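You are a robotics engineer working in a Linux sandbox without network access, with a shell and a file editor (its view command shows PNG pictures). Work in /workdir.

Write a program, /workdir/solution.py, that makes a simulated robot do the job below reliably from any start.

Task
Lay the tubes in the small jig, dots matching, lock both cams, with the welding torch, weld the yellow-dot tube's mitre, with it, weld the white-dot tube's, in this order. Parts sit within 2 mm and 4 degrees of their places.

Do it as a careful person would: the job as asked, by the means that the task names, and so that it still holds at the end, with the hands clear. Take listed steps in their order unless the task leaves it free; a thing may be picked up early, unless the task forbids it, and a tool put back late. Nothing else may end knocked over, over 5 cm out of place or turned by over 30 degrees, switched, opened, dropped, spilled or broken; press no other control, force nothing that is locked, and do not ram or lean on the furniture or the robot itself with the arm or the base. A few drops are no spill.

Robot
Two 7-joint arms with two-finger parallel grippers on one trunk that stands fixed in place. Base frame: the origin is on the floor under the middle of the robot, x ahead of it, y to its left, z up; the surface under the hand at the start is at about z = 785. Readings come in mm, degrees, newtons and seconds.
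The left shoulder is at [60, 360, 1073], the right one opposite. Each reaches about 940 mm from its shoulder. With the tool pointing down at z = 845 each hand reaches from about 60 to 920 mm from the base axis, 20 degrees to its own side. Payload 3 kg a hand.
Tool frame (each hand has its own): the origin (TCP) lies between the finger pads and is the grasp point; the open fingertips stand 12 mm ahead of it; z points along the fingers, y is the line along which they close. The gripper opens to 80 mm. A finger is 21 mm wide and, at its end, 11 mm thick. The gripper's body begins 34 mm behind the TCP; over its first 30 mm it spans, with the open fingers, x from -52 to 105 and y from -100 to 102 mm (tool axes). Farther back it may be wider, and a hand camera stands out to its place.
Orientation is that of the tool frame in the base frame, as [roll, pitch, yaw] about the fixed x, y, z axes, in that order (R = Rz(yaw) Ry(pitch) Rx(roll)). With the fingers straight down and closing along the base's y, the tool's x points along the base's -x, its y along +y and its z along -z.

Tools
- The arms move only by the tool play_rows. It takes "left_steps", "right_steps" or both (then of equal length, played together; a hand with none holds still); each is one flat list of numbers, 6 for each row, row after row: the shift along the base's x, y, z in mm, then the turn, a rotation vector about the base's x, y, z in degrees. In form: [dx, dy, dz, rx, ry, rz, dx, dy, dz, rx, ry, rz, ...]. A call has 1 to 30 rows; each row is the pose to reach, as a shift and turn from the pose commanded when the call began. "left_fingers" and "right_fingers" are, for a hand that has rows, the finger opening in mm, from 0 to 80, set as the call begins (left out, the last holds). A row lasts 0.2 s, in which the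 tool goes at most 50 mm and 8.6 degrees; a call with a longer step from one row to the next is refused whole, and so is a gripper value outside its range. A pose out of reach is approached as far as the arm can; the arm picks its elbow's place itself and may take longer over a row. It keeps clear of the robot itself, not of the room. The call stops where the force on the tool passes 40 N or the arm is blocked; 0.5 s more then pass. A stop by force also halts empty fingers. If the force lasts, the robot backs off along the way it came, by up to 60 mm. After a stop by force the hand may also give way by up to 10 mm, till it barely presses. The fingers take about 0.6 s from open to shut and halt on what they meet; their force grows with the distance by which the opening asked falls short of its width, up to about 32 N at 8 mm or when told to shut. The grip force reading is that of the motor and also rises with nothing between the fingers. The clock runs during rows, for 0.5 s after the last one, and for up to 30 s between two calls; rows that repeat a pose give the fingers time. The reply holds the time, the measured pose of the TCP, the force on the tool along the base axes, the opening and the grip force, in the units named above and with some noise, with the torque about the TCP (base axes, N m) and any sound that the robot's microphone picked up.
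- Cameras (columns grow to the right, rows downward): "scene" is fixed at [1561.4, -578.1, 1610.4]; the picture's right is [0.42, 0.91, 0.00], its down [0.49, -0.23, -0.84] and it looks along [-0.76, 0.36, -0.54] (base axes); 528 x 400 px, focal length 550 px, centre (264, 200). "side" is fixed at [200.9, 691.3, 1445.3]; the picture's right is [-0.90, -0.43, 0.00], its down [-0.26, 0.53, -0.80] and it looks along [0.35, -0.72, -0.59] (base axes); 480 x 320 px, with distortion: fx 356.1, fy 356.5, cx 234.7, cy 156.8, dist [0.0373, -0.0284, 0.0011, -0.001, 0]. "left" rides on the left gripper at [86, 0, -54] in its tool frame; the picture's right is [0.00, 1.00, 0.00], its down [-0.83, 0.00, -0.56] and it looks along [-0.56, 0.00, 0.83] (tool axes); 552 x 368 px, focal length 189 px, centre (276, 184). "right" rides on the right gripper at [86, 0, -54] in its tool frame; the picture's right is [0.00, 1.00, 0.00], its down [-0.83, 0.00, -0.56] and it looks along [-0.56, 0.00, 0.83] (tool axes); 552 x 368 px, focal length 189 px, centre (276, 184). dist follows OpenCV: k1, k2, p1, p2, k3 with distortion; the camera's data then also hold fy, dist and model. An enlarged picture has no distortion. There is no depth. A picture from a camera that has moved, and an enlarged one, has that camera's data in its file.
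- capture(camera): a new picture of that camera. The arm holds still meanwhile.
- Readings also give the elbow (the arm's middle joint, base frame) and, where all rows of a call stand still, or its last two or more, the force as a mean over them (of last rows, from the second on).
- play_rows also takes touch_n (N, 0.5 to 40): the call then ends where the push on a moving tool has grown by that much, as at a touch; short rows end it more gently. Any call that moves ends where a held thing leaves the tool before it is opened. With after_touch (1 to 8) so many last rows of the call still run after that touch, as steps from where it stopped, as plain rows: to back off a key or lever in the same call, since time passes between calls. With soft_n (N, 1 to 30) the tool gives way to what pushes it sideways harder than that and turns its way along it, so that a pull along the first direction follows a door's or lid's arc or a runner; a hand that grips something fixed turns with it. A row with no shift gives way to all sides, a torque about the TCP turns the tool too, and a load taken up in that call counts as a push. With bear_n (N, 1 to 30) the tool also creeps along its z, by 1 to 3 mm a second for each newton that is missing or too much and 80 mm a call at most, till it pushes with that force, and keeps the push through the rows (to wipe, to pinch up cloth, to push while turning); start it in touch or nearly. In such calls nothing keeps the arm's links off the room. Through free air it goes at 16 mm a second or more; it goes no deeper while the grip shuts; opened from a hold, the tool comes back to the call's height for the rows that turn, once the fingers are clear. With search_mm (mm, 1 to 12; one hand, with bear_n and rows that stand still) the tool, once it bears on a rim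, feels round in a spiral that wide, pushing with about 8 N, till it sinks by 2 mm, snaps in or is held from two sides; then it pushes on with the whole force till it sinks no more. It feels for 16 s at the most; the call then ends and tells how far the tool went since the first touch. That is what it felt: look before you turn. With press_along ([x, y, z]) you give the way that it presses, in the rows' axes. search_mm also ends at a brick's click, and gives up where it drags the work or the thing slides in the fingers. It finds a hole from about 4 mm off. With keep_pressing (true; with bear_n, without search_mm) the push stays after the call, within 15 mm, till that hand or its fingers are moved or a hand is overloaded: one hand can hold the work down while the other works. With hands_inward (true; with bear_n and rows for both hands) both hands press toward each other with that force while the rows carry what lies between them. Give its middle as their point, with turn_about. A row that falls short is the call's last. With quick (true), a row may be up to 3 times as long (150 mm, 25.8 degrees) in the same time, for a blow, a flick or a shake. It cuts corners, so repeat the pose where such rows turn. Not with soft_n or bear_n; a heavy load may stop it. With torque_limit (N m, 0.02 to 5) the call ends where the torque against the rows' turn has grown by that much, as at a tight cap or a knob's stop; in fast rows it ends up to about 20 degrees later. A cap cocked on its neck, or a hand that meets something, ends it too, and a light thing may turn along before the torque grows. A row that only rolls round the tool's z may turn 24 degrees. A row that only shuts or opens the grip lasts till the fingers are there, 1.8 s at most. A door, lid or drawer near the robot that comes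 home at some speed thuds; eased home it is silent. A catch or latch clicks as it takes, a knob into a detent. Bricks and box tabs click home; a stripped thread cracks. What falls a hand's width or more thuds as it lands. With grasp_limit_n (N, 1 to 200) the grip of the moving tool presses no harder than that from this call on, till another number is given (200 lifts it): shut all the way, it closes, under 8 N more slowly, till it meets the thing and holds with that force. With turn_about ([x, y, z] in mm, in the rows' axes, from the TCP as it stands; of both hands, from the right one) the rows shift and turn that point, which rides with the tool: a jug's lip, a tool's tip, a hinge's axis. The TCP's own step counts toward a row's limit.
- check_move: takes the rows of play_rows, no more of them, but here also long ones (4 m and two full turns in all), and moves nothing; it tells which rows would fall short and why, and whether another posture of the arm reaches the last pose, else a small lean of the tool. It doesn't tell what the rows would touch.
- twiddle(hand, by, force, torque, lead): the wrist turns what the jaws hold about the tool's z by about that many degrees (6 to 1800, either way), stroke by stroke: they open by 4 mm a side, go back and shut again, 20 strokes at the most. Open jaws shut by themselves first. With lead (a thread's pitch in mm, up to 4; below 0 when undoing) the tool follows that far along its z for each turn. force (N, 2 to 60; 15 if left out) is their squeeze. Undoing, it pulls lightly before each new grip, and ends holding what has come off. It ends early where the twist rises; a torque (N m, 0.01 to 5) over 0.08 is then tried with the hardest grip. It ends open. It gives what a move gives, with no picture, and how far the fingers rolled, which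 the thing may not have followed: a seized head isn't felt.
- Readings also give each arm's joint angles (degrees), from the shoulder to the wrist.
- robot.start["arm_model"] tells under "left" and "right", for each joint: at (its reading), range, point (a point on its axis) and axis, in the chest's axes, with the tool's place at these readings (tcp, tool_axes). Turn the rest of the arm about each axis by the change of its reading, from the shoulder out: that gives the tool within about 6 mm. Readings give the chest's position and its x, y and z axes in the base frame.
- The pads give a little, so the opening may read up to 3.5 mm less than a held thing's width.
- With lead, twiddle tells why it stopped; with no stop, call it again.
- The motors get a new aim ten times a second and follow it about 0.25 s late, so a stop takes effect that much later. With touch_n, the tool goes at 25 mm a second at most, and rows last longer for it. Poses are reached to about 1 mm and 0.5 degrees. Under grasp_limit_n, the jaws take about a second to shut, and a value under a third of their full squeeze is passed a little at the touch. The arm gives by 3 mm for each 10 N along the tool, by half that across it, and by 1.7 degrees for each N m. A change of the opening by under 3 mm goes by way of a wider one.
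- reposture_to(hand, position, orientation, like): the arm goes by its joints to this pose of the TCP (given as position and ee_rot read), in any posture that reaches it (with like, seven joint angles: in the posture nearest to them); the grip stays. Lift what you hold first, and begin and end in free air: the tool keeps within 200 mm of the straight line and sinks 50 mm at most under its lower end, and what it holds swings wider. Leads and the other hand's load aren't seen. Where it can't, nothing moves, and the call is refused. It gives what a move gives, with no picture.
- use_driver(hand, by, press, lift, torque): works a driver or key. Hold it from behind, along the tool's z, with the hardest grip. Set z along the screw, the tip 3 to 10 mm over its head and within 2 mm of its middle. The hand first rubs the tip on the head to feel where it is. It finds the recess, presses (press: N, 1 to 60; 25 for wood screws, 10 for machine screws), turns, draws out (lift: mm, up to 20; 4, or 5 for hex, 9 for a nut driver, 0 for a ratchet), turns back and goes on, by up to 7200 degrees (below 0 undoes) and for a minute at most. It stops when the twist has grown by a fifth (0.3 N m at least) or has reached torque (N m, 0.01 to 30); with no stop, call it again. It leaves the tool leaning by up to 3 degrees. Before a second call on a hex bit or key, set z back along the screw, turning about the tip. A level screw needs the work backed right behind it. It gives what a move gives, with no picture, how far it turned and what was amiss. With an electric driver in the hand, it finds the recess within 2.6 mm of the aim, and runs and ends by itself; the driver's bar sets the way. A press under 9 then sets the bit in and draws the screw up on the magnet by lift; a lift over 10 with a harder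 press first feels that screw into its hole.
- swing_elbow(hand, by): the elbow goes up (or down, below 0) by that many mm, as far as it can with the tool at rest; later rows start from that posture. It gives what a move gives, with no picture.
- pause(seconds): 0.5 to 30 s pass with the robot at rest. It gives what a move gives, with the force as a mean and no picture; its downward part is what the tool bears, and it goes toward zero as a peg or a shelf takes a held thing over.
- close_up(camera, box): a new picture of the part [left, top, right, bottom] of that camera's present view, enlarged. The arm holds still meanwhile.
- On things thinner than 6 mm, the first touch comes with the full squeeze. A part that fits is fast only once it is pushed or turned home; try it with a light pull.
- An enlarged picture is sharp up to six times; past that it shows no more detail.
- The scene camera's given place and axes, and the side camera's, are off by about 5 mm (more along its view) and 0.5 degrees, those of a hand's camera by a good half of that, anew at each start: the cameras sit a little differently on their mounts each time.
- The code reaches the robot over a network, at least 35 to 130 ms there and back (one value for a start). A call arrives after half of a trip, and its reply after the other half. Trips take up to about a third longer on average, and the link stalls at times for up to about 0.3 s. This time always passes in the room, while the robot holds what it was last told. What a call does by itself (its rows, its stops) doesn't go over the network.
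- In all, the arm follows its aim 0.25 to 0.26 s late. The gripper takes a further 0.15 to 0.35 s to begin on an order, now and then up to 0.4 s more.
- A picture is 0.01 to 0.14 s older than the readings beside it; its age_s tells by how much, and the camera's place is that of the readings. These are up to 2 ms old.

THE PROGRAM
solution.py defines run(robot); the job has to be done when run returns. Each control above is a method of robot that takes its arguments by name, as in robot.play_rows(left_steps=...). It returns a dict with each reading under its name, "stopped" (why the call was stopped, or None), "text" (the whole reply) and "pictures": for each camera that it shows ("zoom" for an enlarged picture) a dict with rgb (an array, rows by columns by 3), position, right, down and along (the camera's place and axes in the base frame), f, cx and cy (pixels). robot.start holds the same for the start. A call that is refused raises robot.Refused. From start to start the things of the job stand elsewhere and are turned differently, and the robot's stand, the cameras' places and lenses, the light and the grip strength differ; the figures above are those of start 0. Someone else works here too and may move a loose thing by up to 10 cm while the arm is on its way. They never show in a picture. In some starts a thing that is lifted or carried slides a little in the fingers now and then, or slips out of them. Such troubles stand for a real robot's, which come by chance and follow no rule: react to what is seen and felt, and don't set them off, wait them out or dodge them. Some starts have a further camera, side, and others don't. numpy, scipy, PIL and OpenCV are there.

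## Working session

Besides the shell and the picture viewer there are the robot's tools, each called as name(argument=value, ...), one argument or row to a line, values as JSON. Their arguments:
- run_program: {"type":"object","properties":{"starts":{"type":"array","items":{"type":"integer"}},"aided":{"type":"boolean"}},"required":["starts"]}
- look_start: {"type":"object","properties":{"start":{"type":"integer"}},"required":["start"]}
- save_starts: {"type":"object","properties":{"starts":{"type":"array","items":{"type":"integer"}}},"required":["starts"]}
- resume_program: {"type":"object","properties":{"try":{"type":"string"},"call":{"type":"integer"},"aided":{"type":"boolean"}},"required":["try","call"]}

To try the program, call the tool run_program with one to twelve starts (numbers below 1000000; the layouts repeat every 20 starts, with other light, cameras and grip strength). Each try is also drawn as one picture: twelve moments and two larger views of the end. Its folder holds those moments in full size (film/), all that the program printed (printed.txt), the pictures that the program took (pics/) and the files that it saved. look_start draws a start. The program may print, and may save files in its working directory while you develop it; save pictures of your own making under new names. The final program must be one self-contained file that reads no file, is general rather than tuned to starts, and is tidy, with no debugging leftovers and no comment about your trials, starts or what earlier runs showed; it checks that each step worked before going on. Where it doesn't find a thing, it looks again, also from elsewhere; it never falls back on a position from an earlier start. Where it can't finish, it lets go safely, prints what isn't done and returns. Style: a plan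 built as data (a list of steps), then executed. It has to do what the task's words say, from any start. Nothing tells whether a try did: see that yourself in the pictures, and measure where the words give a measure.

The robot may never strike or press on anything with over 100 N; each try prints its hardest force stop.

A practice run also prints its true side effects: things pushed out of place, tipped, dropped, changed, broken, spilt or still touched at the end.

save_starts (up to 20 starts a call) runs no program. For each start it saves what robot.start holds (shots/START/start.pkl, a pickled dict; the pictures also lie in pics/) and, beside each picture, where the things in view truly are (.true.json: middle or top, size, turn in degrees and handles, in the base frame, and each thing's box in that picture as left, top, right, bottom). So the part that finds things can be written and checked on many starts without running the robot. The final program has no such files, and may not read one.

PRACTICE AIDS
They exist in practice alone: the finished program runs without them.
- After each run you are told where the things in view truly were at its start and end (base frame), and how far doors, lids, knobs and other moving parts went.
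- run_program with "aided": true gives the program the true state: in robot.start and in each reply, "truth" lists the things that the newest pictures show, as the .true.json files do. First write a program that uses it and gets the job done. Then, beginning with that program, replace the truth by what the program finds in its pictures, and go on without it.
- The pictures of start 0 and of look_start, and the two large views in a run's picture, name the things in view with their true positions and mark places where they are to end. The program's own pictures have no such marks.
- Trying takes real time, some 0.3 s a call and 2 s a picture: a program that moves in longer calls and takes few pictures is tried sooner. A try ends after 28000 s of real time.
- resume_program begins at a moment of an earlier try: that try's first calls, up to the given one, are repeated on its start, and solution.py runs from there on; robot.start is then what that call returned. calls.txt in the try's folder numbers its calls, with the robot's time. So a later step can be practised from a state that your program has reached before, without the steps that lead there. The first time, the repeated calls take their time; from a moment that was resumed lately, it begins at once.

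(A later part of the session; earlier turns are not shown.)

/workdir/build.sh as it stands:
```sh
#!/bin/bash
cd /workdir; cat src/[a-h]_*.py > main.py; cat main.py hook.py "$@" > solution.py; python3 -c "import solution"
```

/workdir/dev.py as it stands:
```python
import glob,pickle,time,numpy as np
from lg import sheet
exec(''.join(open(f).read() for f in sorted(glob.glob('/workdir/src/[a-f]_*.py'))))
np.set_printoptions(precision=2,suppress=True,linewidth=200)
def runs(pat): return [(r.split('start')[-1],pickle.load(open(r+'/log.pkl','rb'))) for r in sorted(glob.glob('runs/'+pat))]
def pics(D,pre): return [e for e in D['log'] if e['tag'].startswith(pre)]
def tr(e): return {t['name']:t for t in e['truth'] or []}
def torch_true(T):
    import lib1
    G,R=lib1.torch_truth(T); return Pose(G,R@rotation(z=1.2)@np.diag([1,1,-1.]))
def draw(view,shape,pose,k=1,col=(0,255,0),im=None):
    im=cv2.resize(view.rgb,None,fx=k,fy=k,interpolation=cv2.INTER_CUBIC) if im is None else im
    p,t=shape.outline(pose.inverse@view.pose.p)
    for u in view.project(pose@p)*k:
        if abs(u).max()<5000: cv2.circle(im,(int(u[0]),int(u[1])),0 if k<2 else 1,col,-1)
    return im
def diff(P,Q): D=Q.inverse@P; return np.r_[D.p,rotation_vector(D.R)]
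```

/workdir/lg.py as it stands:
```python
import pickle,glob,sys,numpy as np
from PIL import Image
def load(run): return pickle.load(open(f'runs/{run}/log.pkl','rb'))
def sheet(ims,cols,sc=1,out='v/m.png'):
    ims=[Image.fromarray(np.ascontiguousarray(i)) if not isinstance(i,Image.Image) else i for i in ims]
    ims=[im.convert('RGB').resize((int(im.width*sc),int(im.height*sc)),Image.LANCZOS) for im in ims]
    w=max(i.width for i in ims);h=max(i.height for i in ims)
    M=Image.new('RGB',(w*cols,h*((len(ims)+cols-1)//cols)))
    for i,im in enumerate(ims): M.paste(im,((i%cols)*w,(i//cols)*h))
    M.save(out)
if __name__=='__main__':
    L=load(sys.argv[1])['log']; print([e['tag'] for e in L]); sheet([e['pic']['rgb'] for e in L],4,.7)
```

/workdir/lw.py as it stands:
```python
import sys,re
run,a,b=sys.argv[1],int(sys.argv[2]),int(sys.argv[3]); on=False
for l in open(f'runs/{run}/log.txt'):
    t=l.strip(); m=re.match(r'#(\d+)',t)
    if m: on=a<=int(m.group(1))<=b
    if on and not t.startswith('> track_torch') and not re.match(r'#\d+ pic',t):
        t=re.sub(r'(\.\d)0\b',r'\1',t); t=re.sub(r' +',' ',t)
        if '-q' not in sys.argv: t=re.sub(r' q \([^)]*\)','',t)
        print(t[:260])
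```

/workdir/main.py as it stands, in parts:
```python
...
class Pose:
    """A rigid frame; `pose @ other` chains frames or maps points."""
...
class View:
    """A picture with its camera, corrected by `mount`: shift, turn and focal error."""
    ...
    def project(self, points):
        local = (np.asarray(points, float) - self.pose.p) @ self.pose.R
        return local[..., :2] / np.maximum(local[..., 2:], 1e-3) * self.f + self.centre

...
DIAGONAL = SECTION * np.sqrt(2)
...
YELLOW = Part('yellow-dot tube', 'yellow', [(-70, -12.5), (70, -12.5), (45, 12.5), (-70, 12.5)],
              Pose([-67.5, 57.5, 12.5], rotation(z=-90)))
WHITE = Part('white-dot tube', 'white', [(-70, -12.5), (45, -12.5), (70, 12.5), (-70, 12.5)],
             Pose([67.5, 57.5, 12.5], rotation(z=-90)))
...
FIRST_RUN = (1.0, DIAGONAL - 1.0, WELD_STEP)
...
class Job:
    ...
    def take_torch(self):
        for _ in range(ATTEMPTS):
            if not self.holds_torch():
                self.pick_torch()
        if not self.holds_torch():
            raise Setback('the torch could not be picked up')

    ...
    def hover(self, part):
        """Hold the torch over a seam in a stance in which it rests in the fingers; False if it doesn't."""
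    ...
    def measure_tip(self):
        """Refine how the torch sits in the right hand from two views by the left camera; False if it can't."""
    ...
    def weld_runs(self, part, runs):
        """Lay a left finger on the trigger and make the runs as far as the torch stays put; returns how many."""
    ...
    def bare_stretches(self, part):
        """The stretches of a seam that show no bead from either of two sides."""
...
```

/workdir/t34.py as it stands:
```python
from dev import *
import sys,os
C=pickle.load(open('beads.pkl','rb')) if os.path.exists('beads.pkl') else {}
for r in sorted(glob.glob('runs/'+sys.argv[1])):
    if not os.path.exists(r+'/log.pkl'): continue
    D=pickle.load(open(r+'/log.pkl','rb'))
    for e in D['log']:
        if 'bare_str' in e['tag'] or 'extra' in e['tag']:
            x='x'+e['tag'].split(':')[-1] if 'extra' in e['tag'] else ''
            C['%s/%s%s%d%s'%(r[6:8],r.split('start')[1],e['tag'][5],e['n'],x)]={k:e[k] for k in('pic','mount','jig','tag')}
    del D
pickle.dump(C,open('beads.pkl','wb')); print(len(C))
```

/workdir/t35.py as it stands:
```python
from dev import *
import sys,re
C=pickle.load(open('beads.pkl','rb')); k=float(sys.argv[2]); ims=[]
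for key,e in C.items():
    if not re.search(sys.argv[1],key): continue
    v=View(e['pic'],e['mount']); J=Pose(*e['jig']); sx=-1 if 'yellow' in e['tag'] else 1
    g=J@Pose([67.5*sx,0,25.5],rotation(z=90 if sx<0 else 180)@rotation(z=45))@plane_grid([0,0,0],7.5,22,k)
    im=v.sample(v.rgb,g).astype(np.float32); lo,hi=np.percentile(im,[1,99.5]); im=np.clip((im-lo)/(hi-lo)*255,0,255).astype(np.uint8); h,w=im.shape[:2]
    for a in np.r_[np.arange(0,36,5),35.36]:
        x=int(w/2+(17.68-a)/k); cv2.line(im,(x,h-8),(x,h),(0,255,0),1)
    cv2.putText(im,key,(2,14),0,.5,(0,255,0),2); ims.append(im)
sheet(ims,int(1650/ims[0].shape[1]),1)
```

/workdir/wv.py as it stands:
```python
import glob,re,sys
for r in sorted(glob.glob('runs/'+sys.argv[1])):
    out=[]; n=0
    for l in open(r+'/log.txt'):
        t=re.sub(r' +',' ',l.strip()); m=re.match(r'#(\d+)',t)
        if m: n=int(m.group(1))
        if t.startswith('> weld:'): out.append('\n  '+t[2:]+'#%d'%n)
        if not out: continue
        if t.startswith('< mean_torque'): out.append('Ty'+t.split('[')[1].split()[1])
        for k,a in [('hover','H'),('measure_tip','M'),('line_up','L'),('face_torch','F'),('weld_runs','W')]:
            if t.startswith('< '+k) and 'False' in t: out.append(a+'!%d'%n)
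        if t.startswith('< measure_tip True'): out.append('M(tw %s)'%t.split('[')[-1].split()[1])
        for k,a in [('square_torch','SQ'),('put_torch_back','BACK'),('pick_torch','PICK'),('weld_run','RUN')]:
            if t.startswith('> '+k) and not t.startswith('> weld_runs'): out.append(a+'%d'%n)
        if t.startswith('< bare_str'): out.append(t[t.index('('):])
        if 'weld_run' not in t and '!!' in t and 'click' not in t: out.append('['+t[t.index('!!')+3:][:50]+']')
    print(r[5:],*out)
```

View /workdir/v/m.png

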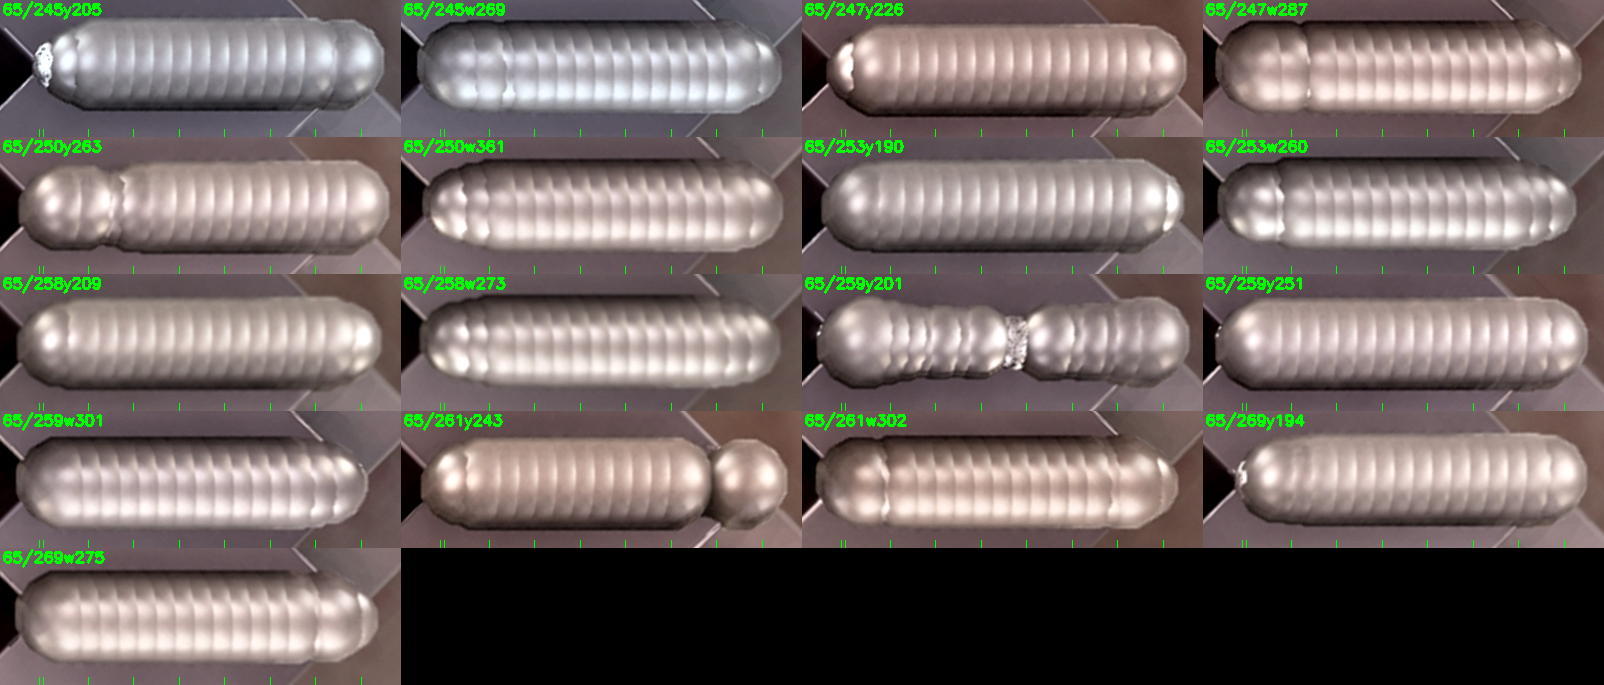

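```bash
cd /workdir && python3 lw.py 065_start261 303 316 | cut -c1-250; for f in x9.py x10.py x11.py x12.py x13.py tacks.py beads.py; do echo "== $f"; head -30 $f | cut -c1-200; done; sed -n '/def bead_shows/,$p' src/f_jig.py; python3 t35.py '^65/(261y|245y|269y|250y)' 0.055
```

```text
#303 509.9 play (l 7 (533.7 43.9 1052.2) F (0.4 -0.2 0.4) T [-0.02 0.01 -0.02] gap 70.6)
< bare_stretches:white ()
< weld:white None
> return_torch
> put_torch_back
#304 514.8 play (l 22 (539.8 441.3 1055.3) F (-0.8 0.2 -0.2) T [-0.04 -0.04 0.04] gap 70.6)
#305 522.2 play (r 30 (477.3 -357.9 1065.4) F (-0.4 0.7 -6.9) T [ 0.06 -0.12 -0.04] gap 34.6)
#306 528.8 play (r 30 (477.7 -358.3 1005.0) F (0.0 0.9 -7.5) T [ 0.08 -0.08 0.03] gap 34.6)
#307 535.1 play (r 29 (476.7 -357.3 863.1) F (0.2 0.7 -6.9) T [ 0.03 -0.1 0.06] gap 34.6)
#308 538.5 play (r 13 (477.7 -356.6 805.3) F (-0.9 0.2 -3.4) T [-0.04 -0.06 -0. ] gap 34.6) !! stopped in row 13 (right hand): the force on the tool passed its limit at 40 N (the readings are from after the stop); the commanded pose is now the measur
#309 540.2 play (r 4 (477.6 -356.6 805.4) F (0.0 0.1 0.1) T [-0.04 -0.02 0.02] gap 59.6)
#310 542.4 play (r 8 (477.9 -356.7 904.5) F (0.3 -0.1 0.9) T [0. 0. 0.] gap 59.6)
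< put_torch_back None
> torch_is_home
> find_torch
#311 544.8 play (r 9 (453.1 -361.5 1136.7) F (-0.2 -0.2 0.3) T [ 0.01 0.02 -0.03] gap 59.6)
= search_torch (<[ 470.2 -368.9 803.5] [-177.6 -0.4 36.2]> 0.53)
< find_torch <[ 470.2 -368.9 803.5] [-177.6 -0.4 36.2]>
< torch_is_home True
< return_torch None
> withdraw
#314 549.3 play (l 2 (540.1 440.1 1055.4) F (0.2 -0.3 -0.3) T [-0. -0.02 0.01] gap 70.6)
#315 551.3 play (r 7 (540.8 -439.8 1055.4) F (-0.4 -0.1 -1.1) T [ 0.02 -0.01 -0. ] gap 59.6)
< withdraw None
real s 1042.5
== x9.py
def probe(job):
    part=YELLOW
    def Ty(n=8):
        T=[]
        for _ in range(n):
            job.rig.readings=job.rig.robot.pause(seconds=0.5)
            T.append(np.r_[np.array(job.right.reading('ft_torque'))@job.right.pose.R,np.array(job.right.reading('wrist_force'))@job.right.pose.R])
        return np.mean(T,0),np.std(T,0)[1]
    def creep():
        b=(job.torch_in_hand@WIRE_TIP)[2]; job.track_torch(); return (job.torch_in_hand@WIRE_TIP)[2]-b
    for _ in range(4):
        job.take_torch()
        if job.hover(part) and job.measure_tip(): break
    base=(job.right.pose@job.torch_in_hand).R
    print('grip',job.right.reading('grip_force'),'twist %.1f'%job.twist)
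    for dl in (0,4,-4,8):
        job.right.move(job.torch_at(job.seam_point(part,1,10),base@rotation(y=dl)),speed=10,turn=3)
        c0=creep(); T,sd=Ty(); rest=job.trigger_pose(0); cs=[]
        if job.face_torch(rest,TRIGGER_OPENING) and job.left.feel_toward(rest,5,step=5)<3:
            creep()
            for k in range(3):
                job.line_up(part,1.0) if False else None
                miss=job.seam_point(part,1,10)-job.tip; up=job.seam_point(part,7)-job.seam_point(part,1)
                job.guide_torch([*np.linspace(0*miss,miss-up,14)[1:],*np.linspace(miss-up,miss,7)[1:]],[2.0]*13+[*np.linspace(2.0,TRIGGER_READY,6)]); a=creep()
                job.weld_run(part,SEAM_START,SEAM_END); cs.append('%.1f/%.1f'%(a,creep()))
            job.left.move(job.left.pose @ Pose([0, TRIGGER_READY, 0]))
        job.back_away(); T2,_=Ty()
        print('dl',dl,'move %.1f'%c0,'T',np.round(T,3).tolist()[:3],'Fz %.2f sd %.3f'%(T[5],sd),'back/pass',*cs,'Ty after %.3f'%T2[1],'twist %.1f'%job.twist)
PLAN=PLAN[:3]+[('probe',probe)]
== x10.py
_bs=Job.bare_stretches
def _bs2(job,part):
    seam=job.seam_point(part,DIAGONAL/2,0.5)
    for yaw,slant in [(-60,28),(-60,12),(-35,25),(-120,20),(-90,8)]:
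        _ST['stack'].append('extra:%s:%d:%d'%(part.colour,yaw,slant))
        job.left.look(seam,220,yaw,slant,radius=30)
        _ST['stack'].pop()
    return _bs(job,part)
Job.bare_stretches=_bs2
Hand.mean_torque=_trace(Hand.mean_torque,'mean_torque')
== x11.py
def probe(job):
    job.take_torch(); job.track_torch()
    for part,ps in((YELLOW,(50,62)),(WHITE,(66,54))):
      spot=job.seam_point(part,DIAGONAL/2,40)
      for h,p,l in [(h,p,l) for p,hs in zip(ps,((12,0,-12),(-12,0,12))) for h in hs for l in (-10,0)]:
        tw=job.twist; goal=job.torch_at(spot,torch_turn(job.jig.yaw+h,p,90,l))
        if job.right.spare_reach(goal)<-25: continue
        job.right.move(goal,speed=25,turn=5); job.track_torch(); T=job.right.mean_torque(4)
        torch=job.right.pose@job.torch_in_hand; R=torch.R
        f=least_squares(lambda a:rotation_vector(torch_turn(a[0],a[1],90,a[2])@R.T),[h,p,l]).x
        with open('probe.txt','a') as o: print(part.colour[0],*['%.0f'%x for x in (*f,job.twist)],'%.1f'%(job.twist-tw),*['%.2f'%x for x in T[1:]],'%.0f %.0f'%(job.right.spare_reach(job.right.pose),jo
        if job.twist>9 or job.screw_in_hand is None: job.square_torch()
    job.put_torch_back()
PLAN=PLAN[:3]+[('probe',probe)]
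== x12.py
def probe(job):
    job.park(job.left); job.take_torch(); rob=job.rig.robot
    def note(*a):
        with open('probe.txt','a') as o: print(*a,file=o)
    def state():
        job.left.rest(); F=np.array(job.left.reading('wrist_force'))@job.left.pose.R; T={}
        for cam in ('scene','left'):
            T.update({t['name']:t for t in rob.r.capture(camera=cam).get('truth') or []})
            if 'gas nozzle' in T: break
        return F,job.left.pose,job.right.pose,job.tip,T
    for part in (YELLOW,WHITE):
        if not (job.hover(part) and job.measure_tip()): continue
        rest=job.trigger_pose(0)
        job.face_torch(rest,TRIGGER_OPENING); job.left.feel_toward(rest,5,step=5); job.track_torch()
        job.guide_torch([np.zeros(3)]*3,[0]*3)
        F0,L0,R0,t0,T0=state(); note(part.colour,'tool R',np.round(R0.R,2).tolist(),'held',job.torch_in_hand.p,T0.get('gas nozzle'),T0.get('torch trigger'))
        def row(tag):
            click='click' in job.rig.readings['text']
            F,L,R,t,T=state(); n=T.get('gas nozzle'); g=T.get('torch trigger')
            note(tag,'F',np.round(F,1),'left',np.round((L.p-L0.p)@L0.R,1),'right',np.round((R.p-R0.p)@R0.R,1),'tip',np.round((t-t0)@R0.R,1),
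                 'nozzle',n and T0.get('gas nozzle') and np.round((np.array(n['centre'])-T0['gas nozzle']['centre'])@R0.R,1),g and {k:v for k,v in g.items() if k in('angle','turned','value','joint','p
        for k in range(2):
            job.guide_torch([np.zeros(3)]*4,[2,3,4.2,4.2]); row('ready')
            job.guide_torch([np.zeros(3)]*3,[11,10,10]); row('pressed')
            job.left.move(job.left.pose@Pose([0,10,0])); row('off')
        job.guide_torch([np.zeros(3)]*3,[0]*3); row('zero'); last=0
        for push in (2,3,4,5,6,7,8,9,10,8,7,6,5,4,3,2):
            step=np.r_[-(push-last)*L0.R[:,1],0,0,0]; last=push
            job.rig.readings=rob.play_rows(left_steps=step.tolist()*2); row(push)
        job.left.move(job.left.pose@Pose([0,4,0])); job.back_away()
== x13.py
_bare=Job.bare_stretches
def _bare2(s,part):
    mid=s.seam_point(part,DIAGONAL/2,0.5); y=-45 if part is YELLOW else -135
    for yaw,slant in [(y,40),(y,22),(-90,15)]:
        _ST['stack'].append('extra:%s:%d:%d'%(part.colour,yaw,slant)); s.left.look(mid,220,yaw,slant,radius=30); _ST['stack'].pop()
    return _bare(s,part)
Job.bare_stretches=_bare2
== tacks.py
import sys
from dev import *
ims=[]
for r in sorted(glob.glob('runs/'+sys.argv[1])):
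    D=pickle.load(open(r+'/log.pkl','rb')); import re
    T=[(l.split()[1],np.array([float(v) for v in re.findall(r'-?\d+\.\d*',l)])) for l in open(r+'/log.txt') if 'TACK' in l]
    for e in D['log']:
        if 'tack' in e['tag']:
            v=View(e['pic'],e['mount']); J=Pose(*e['jig']); c=e['tag'].split(':')[-1]
            for cc,x in T:
                if cc!=c: continue
                k=.07; g=J@plane_grid([x[0],x[1],25.5],8,8,k); im=v.sample(v.rgb,g).copy(); h=im.shape[0]//2
                cv2.circle(im,(h,h),2,(255,0,0),-1); cv2.circle(im,(int(h+(x[4]-x[1])/k),int(h+(x[3]-x[0])/k)),2,(0,0,255),-1)
                for a in range(-8,9): cv2.line(im,(int(h+a/k),0),(int(h+a/k),5),(0,255,0)); cv2.line(im,(0,int(h+a/k)),(5,int(h+a/k)),(0,255,0))
                cv2.putText(im,r.split('start')[1]+c[0],(8,22),0,.6,(0,255,0),2); ims.append(im)
sheet(ims,4,1)
== beads.py
import sys
from dev import *
ims=[]; k=float(sys.argv[2]) if len(sys.argv)>2 else .09
for name,D in runs(sys.argv[1]):
    for e in D['log']:
        if 'bare_str' in e['tag']:
            v=View(e['pic'],e['mount']); J=Pose(*e['jig']); sx=-1 if 'yellow' in e['tag'] else 1
            g=J@Pose([67.5*sx,0,25.5],rotation(z=90 if sx<0 else 180)@rotation(z=45))@plane_grid([0,0,0],11,24,k)
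            im=v.sample(v.rgb,g).copy(); h,w=im.shape[:2]
            for a in np.r_[np.arange(0,36,5),35.36]:
                x=int(w/2+(17.68-a)/k); cv2.line(im,(x,h-12),(x,h),(0,255,0),1)
            for a in (0,35.36): cv2.circle(im,(int(w/2+(17.68-a)/k),h//2),2,(255,0,0),-1)
            cv2.putText(im,name+e['tag'][5],(2,16),0,.6,(0,255,0),2); ims.append(im)
sheet(ims,int(1650/ims[0].shape[1]),1)
def bead_shows(view, seam):
    """For points a millimetre apart along a seam: whether both flanks of a full bead run beside each."""
    ahead = unit(seam[-1] - seam[0])
    aside = np.outer([-1, 1], np.arange(3.3, 5.6, 0.25))[..., None] * np.cross([0, 0, 1.0], ahead)
    points = seam[:, None, None] + aside
    flanks = Edges(view, 1.5).strengths(points, ahead + 0 * points).max(2)
    return cv2.morphologyEx(flanks, cv2.MORPH_CLOSE, np.ones((3, 1))).min(1) > 0.3
```

View /workdir/v/m.png

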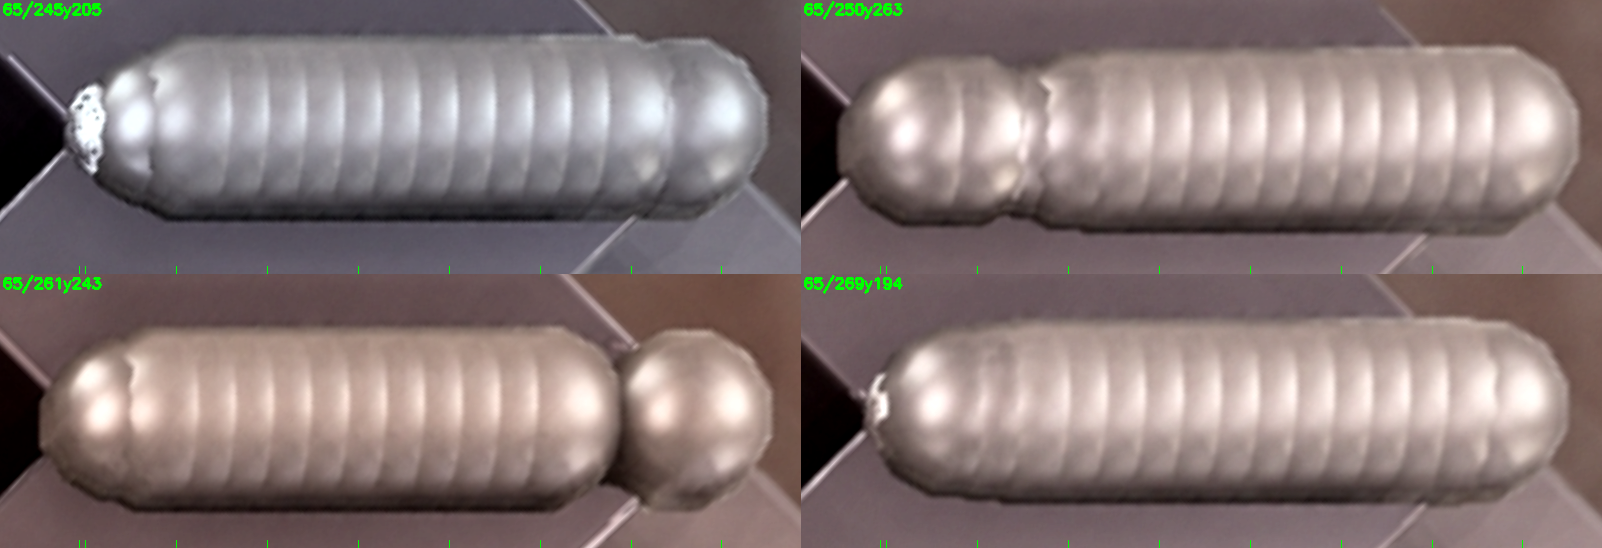

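```bash
cd /workdir && python3 lw.py 065_start261 212 237 | cut -c1-250; cat t51.py; python3 t51.py '065*'
```

```text
< track_torch True tip in hand [263.88 -86.1 9.19] <[ 9.9 -0. -0.2] [ -2.3 2.9 179.7]>
#214 370.9 play (l 8 (487.9 -141.8 1042.4) F (2.3 -0.8 -0.3) T [0.02 0.02 0.01] gap 70.7) (r 8 (518.7 -138.9 1066.8) F (-2.6 0.0 -6.8) T [ 0.05 -0.04 0.05] gap 34.6)
< track_torch True tip in hand [263.88 -86.11 9.18] <[ 9.9 -0. -0.2] [ -2.3 2.9 179.7]>
#217 374.3 play (l 8 (488.0 -143.2 1042.0) F (3.0 -0.6 -1.8) T [0.02 0.04 0.01] gap 70.6) (r 8 (518.8 -141.4 1065.4) F (-2.2 0.3 -6.2) T [ 0.04 -0.06 0.02] gap 34.6)
< track_torch True tip in hand [263.89 -86.08 9.17] <[ 9.9 -0. -0.2] [ -2.3 2.9 179.7]>
< line_up:yellow True
> weld_run:yellow
#220 382.1 play (l 30 (514.7 -118.5 1039.6) F (0.2 1.0 -0.5) T [-0. 0.03 0.02] gap 70.5) (r 30 (542.8 -117.9 1065.0) F (0.1 -0.4 -7.5) T [ 0.09 -0.05 -0.1 ] gap 34.6) !! heard: click
< weld_run:yellow None
> line_up:yellow
< track_torch True tip in hand [263.88 -86.08 9.3 ] <[ 9.9 -0. -0.2] [ -2.3 2.9 179.7]>
#223 387.3 play (l 17 (492.6 -139.9 1042.7) F (1.2 0.9 -1.6) T [-0.05 0.02 -0.02] gap 70.5) (r 17 (521.2 -137.6 1065.8) F (-1.8 -1.6 -5.6) T [ 0.12 0.01 -0.01] gap 34.6)
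< track_torch True tip in hand [263.89 -86.07 9.33] <[ 9.9 -0. -0.2] [ -2.3 2.9 179.7]>
#226 390.7 play (l 8 (491.0 -139.0 1044.8) F (2.5 -0.4 -1.3) T [-0.01 0.01 0.02] gap 70.6) (r 8 (522.2 -136.6 1066.5) F (-3.0 0.2 -7.1) T [ 0.05 -0.01 0.03] gap 34.6)
< track_torch True tip in hand [263.83 -86.18 9.82] <[ 9.9 -0. -0.2] [ -2.3 3. 179.7]>
#229 394.1 play (l 8 (491.7 -139.1 1041.0) F (1.6 1.4 -0.5) T [-0.06 0.01 0. ] gap 70.5) (r 8 (522.4 -138.2 1065.7) F (-2.3 -1.4 -7.5) T [ 0.09 0.03 -0.03] gap 34.6)
< track_torch True tip in hand [263.89 -86.06 9.42] <[ 9.9 -0. -0.2] [ -2.3 2.9 179.7]>
#232 397.4 play (l 8 (491.7 -138.8 1043.7) F (3.0 -0.4 -1.3) T [ 0.03 -0.02 0.04] gap 70.5) (r 8 (522.4 -136.4 1067.2) F (-2.1 0.8 -6.0) T [ 0.02 -0.02 0.02] gap 34.6)
< track_torch True tip in hand [263.89 -86.05 9.48] <[ 9.9 -0. -0.2] [ -2.3 2.9 179.7]>
< line_up:yellow True
> weld_run:yellow
#235 401.8 play (l 13 (510.1 -122.8 1040.6) F (-1.2 0.4 -0.2) T [-0.04 -0. 0.01] gap 70.4) (r 13 (538.4 -119.7 1065.4) F (-0.4 -0.8 -8.0) T [ 0.06 0.02 -0.06] gap 34.6) !! heard: click
< weld_run:yellow None
#236 402.8 play (l 2 (512.7 -121.8 1038.8) F (-0.5 0.3 0.1) T [ 0.01 -0.03 0.02] gap 70.4)
> back_away
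#237 406.4 play (l 15 (480.9 135.8 1049.5) F (-0.8 -0.5 -0.3) T [ 0.02 0.03 -0.03] gap 70.4)
from dev import *
import sys,re
# tip error (along, across(+x side), z) before and after every weld run
rows=[]
for r in sorted(sum([glob.glob('runs/'+p) for p in sys.argv[1:]],[])):
    if not glob.glob(r+'/log.pkl'): continue
    D=pickle.load(open(r+'/log.pkl','rb')); L=D['log']; txt=open(r+'/log.txt').read().split('\n')
    for i,l in enumerate(txt):
        if not l.strip().startswith('> weld_run:'): continue
        n=int(re.match(r'#(\d+)',txt[i+1].strip()).group(1)); nr=int(re.search(r'\(r (\d+)',txt[i+1]).group(1)); sx=-1 if 'yellow' in l else 1
        a=[e for e in L if e['n']<n][-1]; b=[e for e in L if e['n']>n][0]
        J=Pose(*a['jig']); H=Pose(*a['held'])
        def loc(P):
            t=J.inverse@(P@H@WIRE_TIP)-[sx*80,-12.5,25]; return np.array([(-sx*t[0]+t[1])*.7071,(t[0]+sx*t[1])*.7071,t[2]])
        A=Pose(*a['right']); 
        if 'line_up' in b['tag']:
            B=Pose(*b['right']); print(r[5:8],r.split('start')[1],l.strip()[11],nr,'start',loc(A),'end',loc(B),' hand shift err',B.p-A.p-J.R@np.array([-sx,1,0])*33.36*.7071,'turn',rotation_vector(B.R@A.R.T)); rows.append(np.r_[sx,loc(A),loc(B)])
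    del D
rows=np.array(rows)
for sx in(-1,1): print(sx,rows[rows[:,0]==sx].mean(0),rows[rows[:,0]==sx].std(0))
065 245 y 30 start [1.2  0.52 1.6 ] end [34.78  0.71  1.4 ]  hand shift err [ 0.3   0.03 -0.2 ] turn [0. 0. 0.]
065 245 w 30 start [1.57 0.25 0.99] end [34.66 -0.2   0.59]  hand shift err [-0.13 -0.5  -0.4 ] turn [0. 0. 0.]
065 247 y 30 start [ 0.45 -0.45  0.41] end [33.53  0.58  0.27]  hand shift err [ 0.12 -0.99  0.1 ] turn [ 0.02 -0.1  -0.  ]
065 247 w 30 start [1.58 0.11 1.21] end [34.98  0.67  1.19]  hand shift err [-0.01  0.02  0.2 ] turn [ 0.08 -0.09 -0.03]
065 250 y 30 start [ 1.19 -0.06  2.  ] end [35.7   0.16  0.62]  hand shift err [ 0.1   0.62 -0.9 ] turn [-0.03 -0.21 -0.07]
065 250 w 30 start [ 0.57 -0.23  0.55] end [33.34  0.25  0.48]  hand shift err [ 0.28 -0.2   0.  ] turn [ 0.01 -0.1  -0.1 ]
065 253 y 30 start [1.16 0.02 1.55] end [35.06 -0.43  1.43]  hand shift err [ 0.3  -0.68 -0.2 ] turn [0.36 0.06 0.05]
065 253 w 30 start [ 1.19 -0.31  0.98] end [33.87  0.11  0.89]  hand shift err [ 0.38 -0.4   0.1 ] turn [ 0.08 -0.09  0.08]
065 258 y 30 start [0.41 0.19 1.91] end [34.57 -0.48  1.9 ]  hand shift err [-0.27  0.6   0.2 ] turn [ 0.09 -0.09 -0.03]
065 258 w 30 start [ 1.39 -0.17  1.73] end [34.35 -1.21  2.01]  hand shift err [-0.5  -0.87  0.3 ] turn [-0.06 -0.01 -0.08]
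065 259 y 30 start [ 1.63 -0.84  2.06] end [37.33  0.27  1.29]  hand shift err [ 0.92 -0.5   0.1 ] turn [ 0.28 -0.36 -0.09]
065 259 w 30 start [1.48 0.37 1.51] end [35.16  1.35  0.77]  hand shift err [ 0.    0.62 -0.6 ] turn [ 0.06 -0.1  -0.02]
065 261 y 30 start [0.64 0.28 1.01] end [35.07  1.12  0.33]  hand shift err [ 0.48 -0.06 -0.2 ] turn [-0.04 -0.21 -0.17]
065 261 w 30 start [1.21 0.24 1.5 ] end [33.24  1.3   1.14]  hand shift err [ 0.86 -0.32  0.1 ] turn [ 0.03 -0.2  -0.  ]
065 269 y 30 start [ 1.04 -0.15  3.06] end [34.5   0.01  1.22]  hand shift err [-0.22 -0.25 -1.6 ] turn [ 0.09 -0.09  0.07]
065 269 w 30 start [1.3  0.02 2.31] end [34.54 -0.73  2.31]  hand shift err [-0.45 -0.62  0.  ] turn [0. 0. 0.]
-1 [-1.    0.96 -0.06  1.7  35.07  0.24  1.06] [0.   0.4  0.4  0.73 1.03 0.52 0.55]
1 [ 1.    1.29  0.04  1.35 34.27  0.19  1.17] [0.   0.3  0.23 0.51 0.67 0.85 0.62]
```

```bash
cd /workdir && python3 - <<'E'
from dev import *
C=pickle.load(open('beads.pkl','rb')); print(len(C)); print(' '.join(k for k in C if k<'45'))
C4=pickle.load(open('beads41.pkl','rb')); print(' '.join(C4))
v=View(C['65/261y243']['pic'],C['65/261y243']['mount']); print(v.rgb.shape)
J=Pose(*C['65/261y243']['jig']); u=v.project(J@[-76,-8.5,26]).astype(int)
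im=v.rgb[max(u[1]-60,0):u[1]+60,max(u[0]-80,0):u[0]+80].astype(float); im=(np.clip(im/np.percentile(im,99),0,1)**0.8*255).astype(np.uint8)
sheet([cv2.resize(im,None,fx=5,fy=5,interpolation=cv2.INTER_CUBIC)],1,1)
E
```

```text
179
41/121y241 41/121w289 41/123y217 41/123y220 41/123w268 41/123w271 41/123w331 41/124y372 41/124w503 41/126y323 41/126w362 41/126w365 41/126w416 41/129y312 41/129y315 41/129w387 41/130y201 41/130w271 41/144y458 41/144w563 41/144w566 41/150y306 41/150w360 44/160y201x40 44/160y204x22 44/160y207x15 44/160y210 44/160w266x40 44/160w269x22 44/160w272x15 44/160w275
41/121y241 41/121w289 41/123y217 41/123y220 41/123w268 41/123w271 41/123w331 41/124y372 41/124w503 41/126y323 41/126w362 41/126w365 41/126w416 41/129y312 41/129y315 41/129w387 41/130y201 41/130w271 41/144y458 41/144w563 41/144w566 41/150y306 41/150w360
(368, 552, 3)
```

View /workdir/v/m.png

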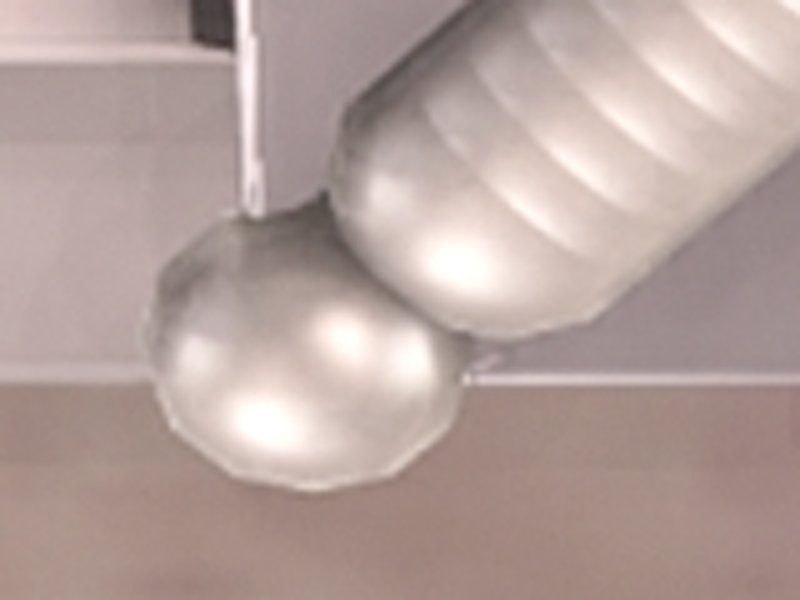

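```bash
cd /workdir && python3 t35.py '^41' 0.11; python3 wv.py '041*' | cut -c1-250; ls old; grep -n "WELD\|SEAM_" old/src_045/h_job.py | head -20; grep -ln "trigger" x*.py d1.py e4.py e6.py; ls runs | sed 's/_start.*//' | uniq | tr '\n' ' '
```

```text
041_start121 
  weld:yellow#197 Ty-0.05 M(tw 11.2) RUN232 () 
  weld:white#242 Ty-0.07 Ty-0.06 M(tw 11.5) RUN280 () BACK290
041_start123 
  weld:yellow#140 Ty-0.08 Ty0. Ty-0.1 Ty-0.01 M(tw 5.) RUN208 () 
  weld:white#221 Ty-0.08 Ty-0.05 M(tw 0.5) RUN259 ((0.50 4.30)) Ty-0.1 Ty-0.07 Ty-0.07 M(tw 0.8) RUN322 () BACK332
041_start124 
  weld:yellow#250 Ty-0.02 Ty0. Ty-0.02 M(tw 4.6) Ty-0.01 Ty-0. Ty-0. Ty-0. M(tw 4.5) RUN363 () 
  weld:white#373 Ty0.02 Ty0.01 Ty0.01 Ty0.01 M(tw 3.7) F!421 Ty0.02 Ty0.03 Ty0.02 Ty0.01 M(tw 3.6) RUN494 () BACK504
041_start126 
  weld:yellow#233 Ty-0.06 M(tw -0.1) L!259 Ty-0.03 Ty-0.06 M(tw 0.8) RUN314 () 
  weld:white#324 Ty-0.05 M(tw 0.7) RUN353 ((0.50 2.30) (17.50 19.30)) Ty-0.05 M(tw 0.8) RUN398 RUN407 () BACK417
041_start129 
  weld:yellow#274 Ty-0.03 M(tw 7.2) RUN303 () 
  weld:white#316 Ty-0. Ty0. Ty0.02 Ty0.01 M(tw 7.2) RUN378 () BACK388
041_start130 
  weld:yellow#142 Ty-0.02 Ty-0.01 Ty-0.05 M(tw 2.8) RUN192 () 
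  weld:white#202 [right hand out of reach, approached as far as the ] Ty0.02 Ty-0. Ty-0.03 M(tw 2.6) RUN262 () BACK272
041_start144 
  weld:yellow#139 Ty0.16 Ty0.11 Ty0.12 Ty0.11 Ty0.13 Ty0.1 Ty0.08 Ty0.1 H!207 Ty0.08 Ty0.08 Ty0.1 Ty0.07 Ty0.1 Ty0.1 Ty0.08 Ty0.08 H!281 BACK281 PICK294 Ty0.01 SQ319 Ty-0.02 Ty-0. Ty0.01 SQ355 Ty0.15 Ty0.02 M(tw 2.3) F!391 Ty-0.02 Ty-0.02 Ty-0.02 M(t
  weld:white#459 Ty0.01 Ty0.02 Ty0.04 Ty0.03 Ty0.05 SQ507 Ty0.06 Ty0.06 M(tw 2.1) RUN554 [left hand out of reach, approached as far as the a] () BACK567
041_start150 
  weld:yellow#241 Ty-0.01 Ty-0.07 Ty-0.03 M(tw 0.8) RUN297 () 
  weld:white#307 Ty-0.02 Ty-0.03 M(tw 0.6) RUN351 () BACK361 [stopped in row 19 (right hand): the force on the t]
e2.py
e3.py
e5.py
lib0.py
o1.py
s2.py
s3.py
s4.py
src_022
src_024
src_026
src_028
src_032
src_037
src_040
src_041
src_045
src_047
src_048
src_063
tab.py
31:WELD_STEP = (DIAGONAL - 2.0) / (MAX_ROWS - 2)
32:WELD_RUNS = [(1.0, DIAGONAL - 1.0, WELD_STEP), (6.5, DIAGONAL - 6.5, 2.0)]
611:        runs, failures = WELD_RUNS, 0
615:                runs = [(*stretch, WELD_STEP) for stretch in self.bare_stretches(part)]
x12.py
x3.py
x9.py
002 003 004 006 007 008 009 010 011 012 013 014 015 016 017 018 019 020 021 022 023 024 025 026 027 028 029 030 031 032 033 034 035 036 037 038 039 040 041 042 043 044 045 046 047 048 049 050 051 052 053 054 055 056 057 058 059 060 061 062 063 064 065 
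```

View /workdir/v/m.png

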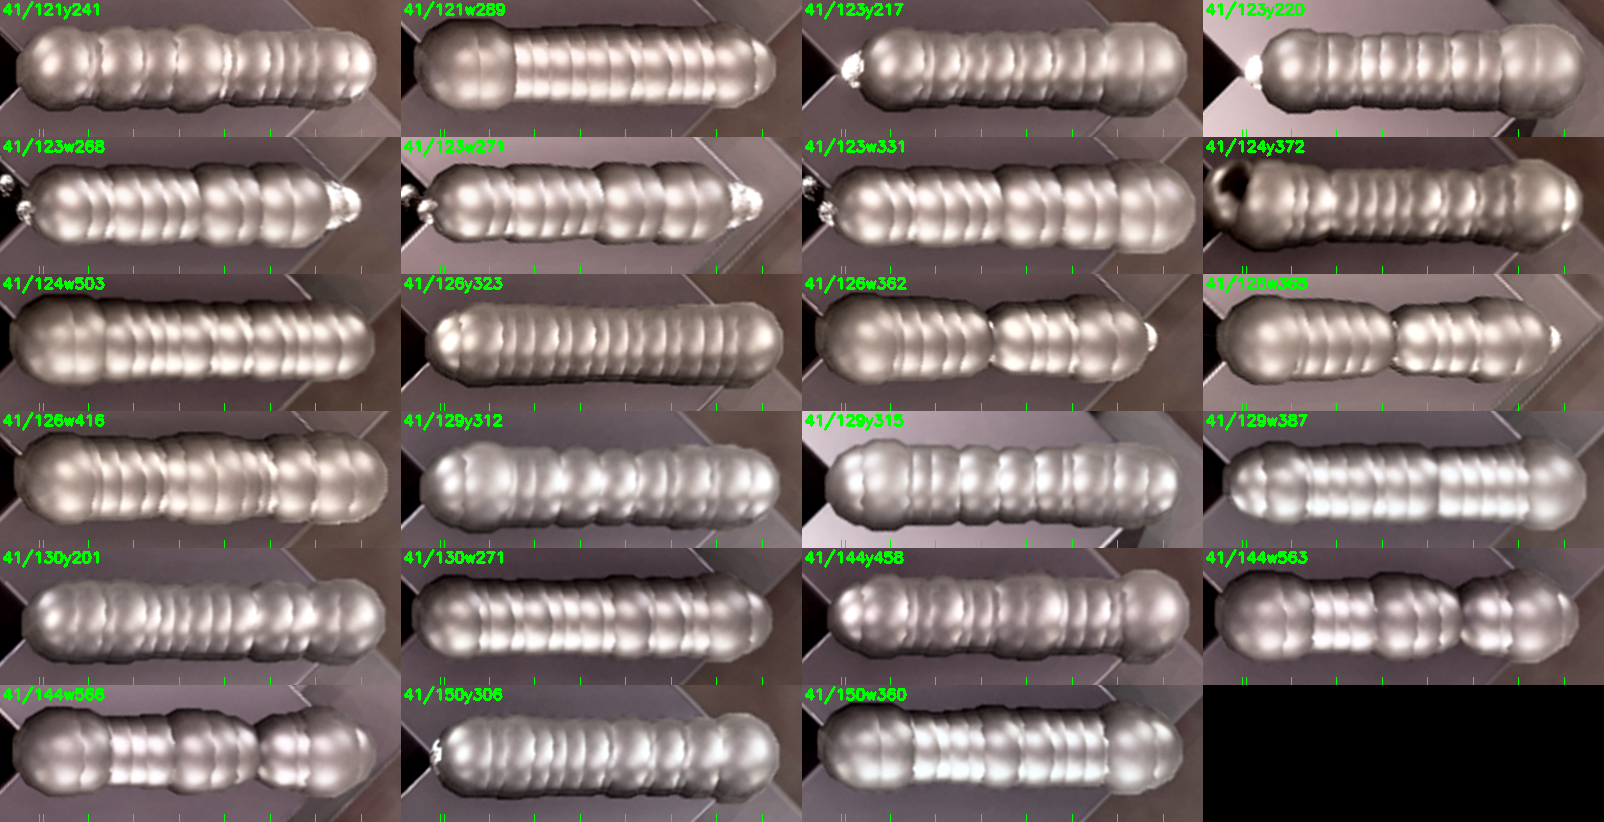

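```bash
cd /workdir && cat res.py; cat > x14.py <<'E'
def dev(job):
    full=(1.0,DIAGONAL-1.0,2.0)
    for part,series in ((YELLOW,[[FIRST_RUN,full],[full],[full],[full],[full,full]]),(WHITE,[[FIRST_RUN,full,full,full],[FIRST_RUN],[FIRST_RUN]])):
        _ST['stack'].append('weld:'+part.colour)
        for runs in series:
            for _ in range(3):
                job.take_torch()
                made=job.hover(part) and job.measure_tip() and job.weld_runs(part,runs)
                print(part.colour,len(runs),made)
                if made: job.bare_stretches(part); break
        _ST['stack'].pop()
E
python3 res.py 065_start253 141 x14.py
```

```text
#!/usr/bin/env python3
"""res.py RUN CALL extra.py : build solution.py that restores the job's state at that call and runs dev(job)"""
import sys,pickle,subprocess,numpy as np
run,call,extra=sys.argv[1],int(sys.argv[2]),sys.argv[3]
D=pickle.load(open(f'/workdir/runs/{run}/log.pkl','rb'))
if 'states' in D:
    st=[s for n,s in D['states'] if n<=call][-1]
else:
    L=[e for e in D['log'] if e['n']<=call+2]
    st=dict(jig=L[-1]['jig'],torch_in_hand=L[-1]['held'],mounts={e['hand']:e['mount'] for e in L},torch_rest=(np.array([621.9,-248.5,803.5]),np.array([[.795,.606,0],[.606,-.795,0],[0,0,-1.]])))
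open('/tmp/res_extra.py','w').write(f'''
_STATE=_pk.loads({pickle.dumps(st,0)!r})
def _resume(robot):
    job=Job(robot); robot.n={call}
    for k,v in _STATE.items():
        if k=='mounts':
            for h,m in v.items(): getattr(job,h).mount=m
        else: setattr(job,k,_thaw(v))
    dev(job)
_run=_resume
'''+open(extra).read())
subprocess.run(['/workdir/build.sh','/tmp/res_extra.py'])
```

resume_program(
  try="065_start253",
  call=141,
)

```text
start 253: the program ran to its end; ended at 1041 s after 558 calls; force stops 0; side effects: none; picture: runs/066_start253/film.png
truly, at the start (base frame, mm): mitred bar middle [474.0, 243.0, 797.0], turned -85.0 degrees; yellow-dot tube middle [541.0, 296.0, 797.0], turned 5.0 degrees; white-dot tube middle [489.0, 378.0, 797.0], turned 31.0 degrees; welding torch middle [533.0, -293.0, 801.0], turned -1.0 degrees; near clamp handle middle [951.0, -231.0, 950.0], turned to -0.0 degrees (shut 0.0, open 60.0); near clamp arm middle [919.0, -231.0, 900.0], turned to 1.3 degrees (shut 0.0, open 85.0); angle bracket middle [737.0, 0.0, 804.0], turned -90.0 degrees; fillet base plate middle [720.0, 0.0, 787.0], turned -90.0 degrees; torch trigger middle [543.0, -273.0, 802.0], turned to -0.0 degrees (shut 0.0, open 8.0); torch cable middle [904.0, -282.0, 861.0]; yellow cam lever middle [510.0, 110.0, 811.0], turned to 90.0 degrees (shut 0.0, open 90.0); near frame rail middle [896.0, 42.0, 869.0], turned -90.0 degrees; white cam lever middle [620.0, 110.0, 811.0], turned to 90.0 degrees (shut 0.0, open 90.0); channel offcut middle [760.0, 129.0, 810.0], turned -90.0 degrees; first ram pusher middle [902.0, -416.0, 877.0], slid to 21.7 (shut 0.0, open 25.0)
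truly, at the end (base frame, mm): mitred bar middle [565.0, -38.0, 807.0], turned -90.0 degrees; yellow-dot tube middle [498.0, 20.0, 807.0], turned -90.0 degrees; white-dot tube middle [632.0, 20.0, 807.0], turned -90.0 degrees; welding torch middle [712.0, -184.0, 1046.0], turned 11.0 degrees; torch trigger middle [719.0, -183.0, 1067.0], turned to -0.0 degrees (shut 0.0, open 8.0); white cam lever middle [633.0, 122.0, 811.0], turned to 0.0 degrees (shut 0.0, open 90.0); gas nozzle middle [618.0, -196.0, 907.0], turned 11.0 degrees; channel offcut middle [760.0, 129.0, 810.0], turned -90.0 degrees; yellow cam lever middle [498.0, 122.0, 811.0], turned to 0.4 degrees (shut 0.0, open 90.0); near clamp handle middle [951.0, -231.0, 950.0], turned to -0.0 degrees (shut 0.0, open 60.0); channel offcut middle [760.0, 206.0, 810.0], turned -92.0 degrees; torch cable middle [960.0, -317.0, 1000.0]; near clamp arm middle [919.0, -231.0, 900.0], turned to 1.3 degrees (shut 0.0, open 85.0); angle bracket middle [737.0, 0.0, 804.0], turned -90.0 degrees; fillet base plate middle [720.0, 0.0, 787.0], turned -90.0 degrees; near frame rail middle [896.0, 42.0, 869.0], turned -90.0 degrees
truly, parts that move: near clamp handle turns from 0 (shut) to 60 (open) degrees: -0 at the start, -0 to -0 on the way, -0 at the end; near clamp arm turns from 0 (shut) to 85 (open) degrees: 1.3 at the start, 1.3 to 1.3 on the way, 1.3 at the end; torch trigger turns from 0 (shut) to 8 (open) degrees: -0 at the start, -0 to 3.3 on the way, -0 at the end; yellow cam lever turns from 0 (shut) to 90 (open) degrees: 90 at the start, 0.4 to 90 on the way, 0.4 at the end; white cam lever turns from 0 (shut) to 90 (open) degrees: 90 at the start, 0 to 90 on the way, 0 at the end; first ram pusher slides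 from 0 (shut) to 25 (open) mm: 21.7 at the start, 21.7 to 21.7 on the way, 21.7 at the end; wire speed dial turns from 0 (shut) to 240 (open) degrees: 120 at the start, 120 to 120 on the way, 120 at the end
yellow 2 2
yellow 1 1
yellow 1 1
yellow 1 1
yellow 2 2
white 4 4
white 1 1
white 1 1
```

```bash
cd /workdir; python3 t34.py '066*'; python3 t35.py '^66' 0.085
```

```text
194
```

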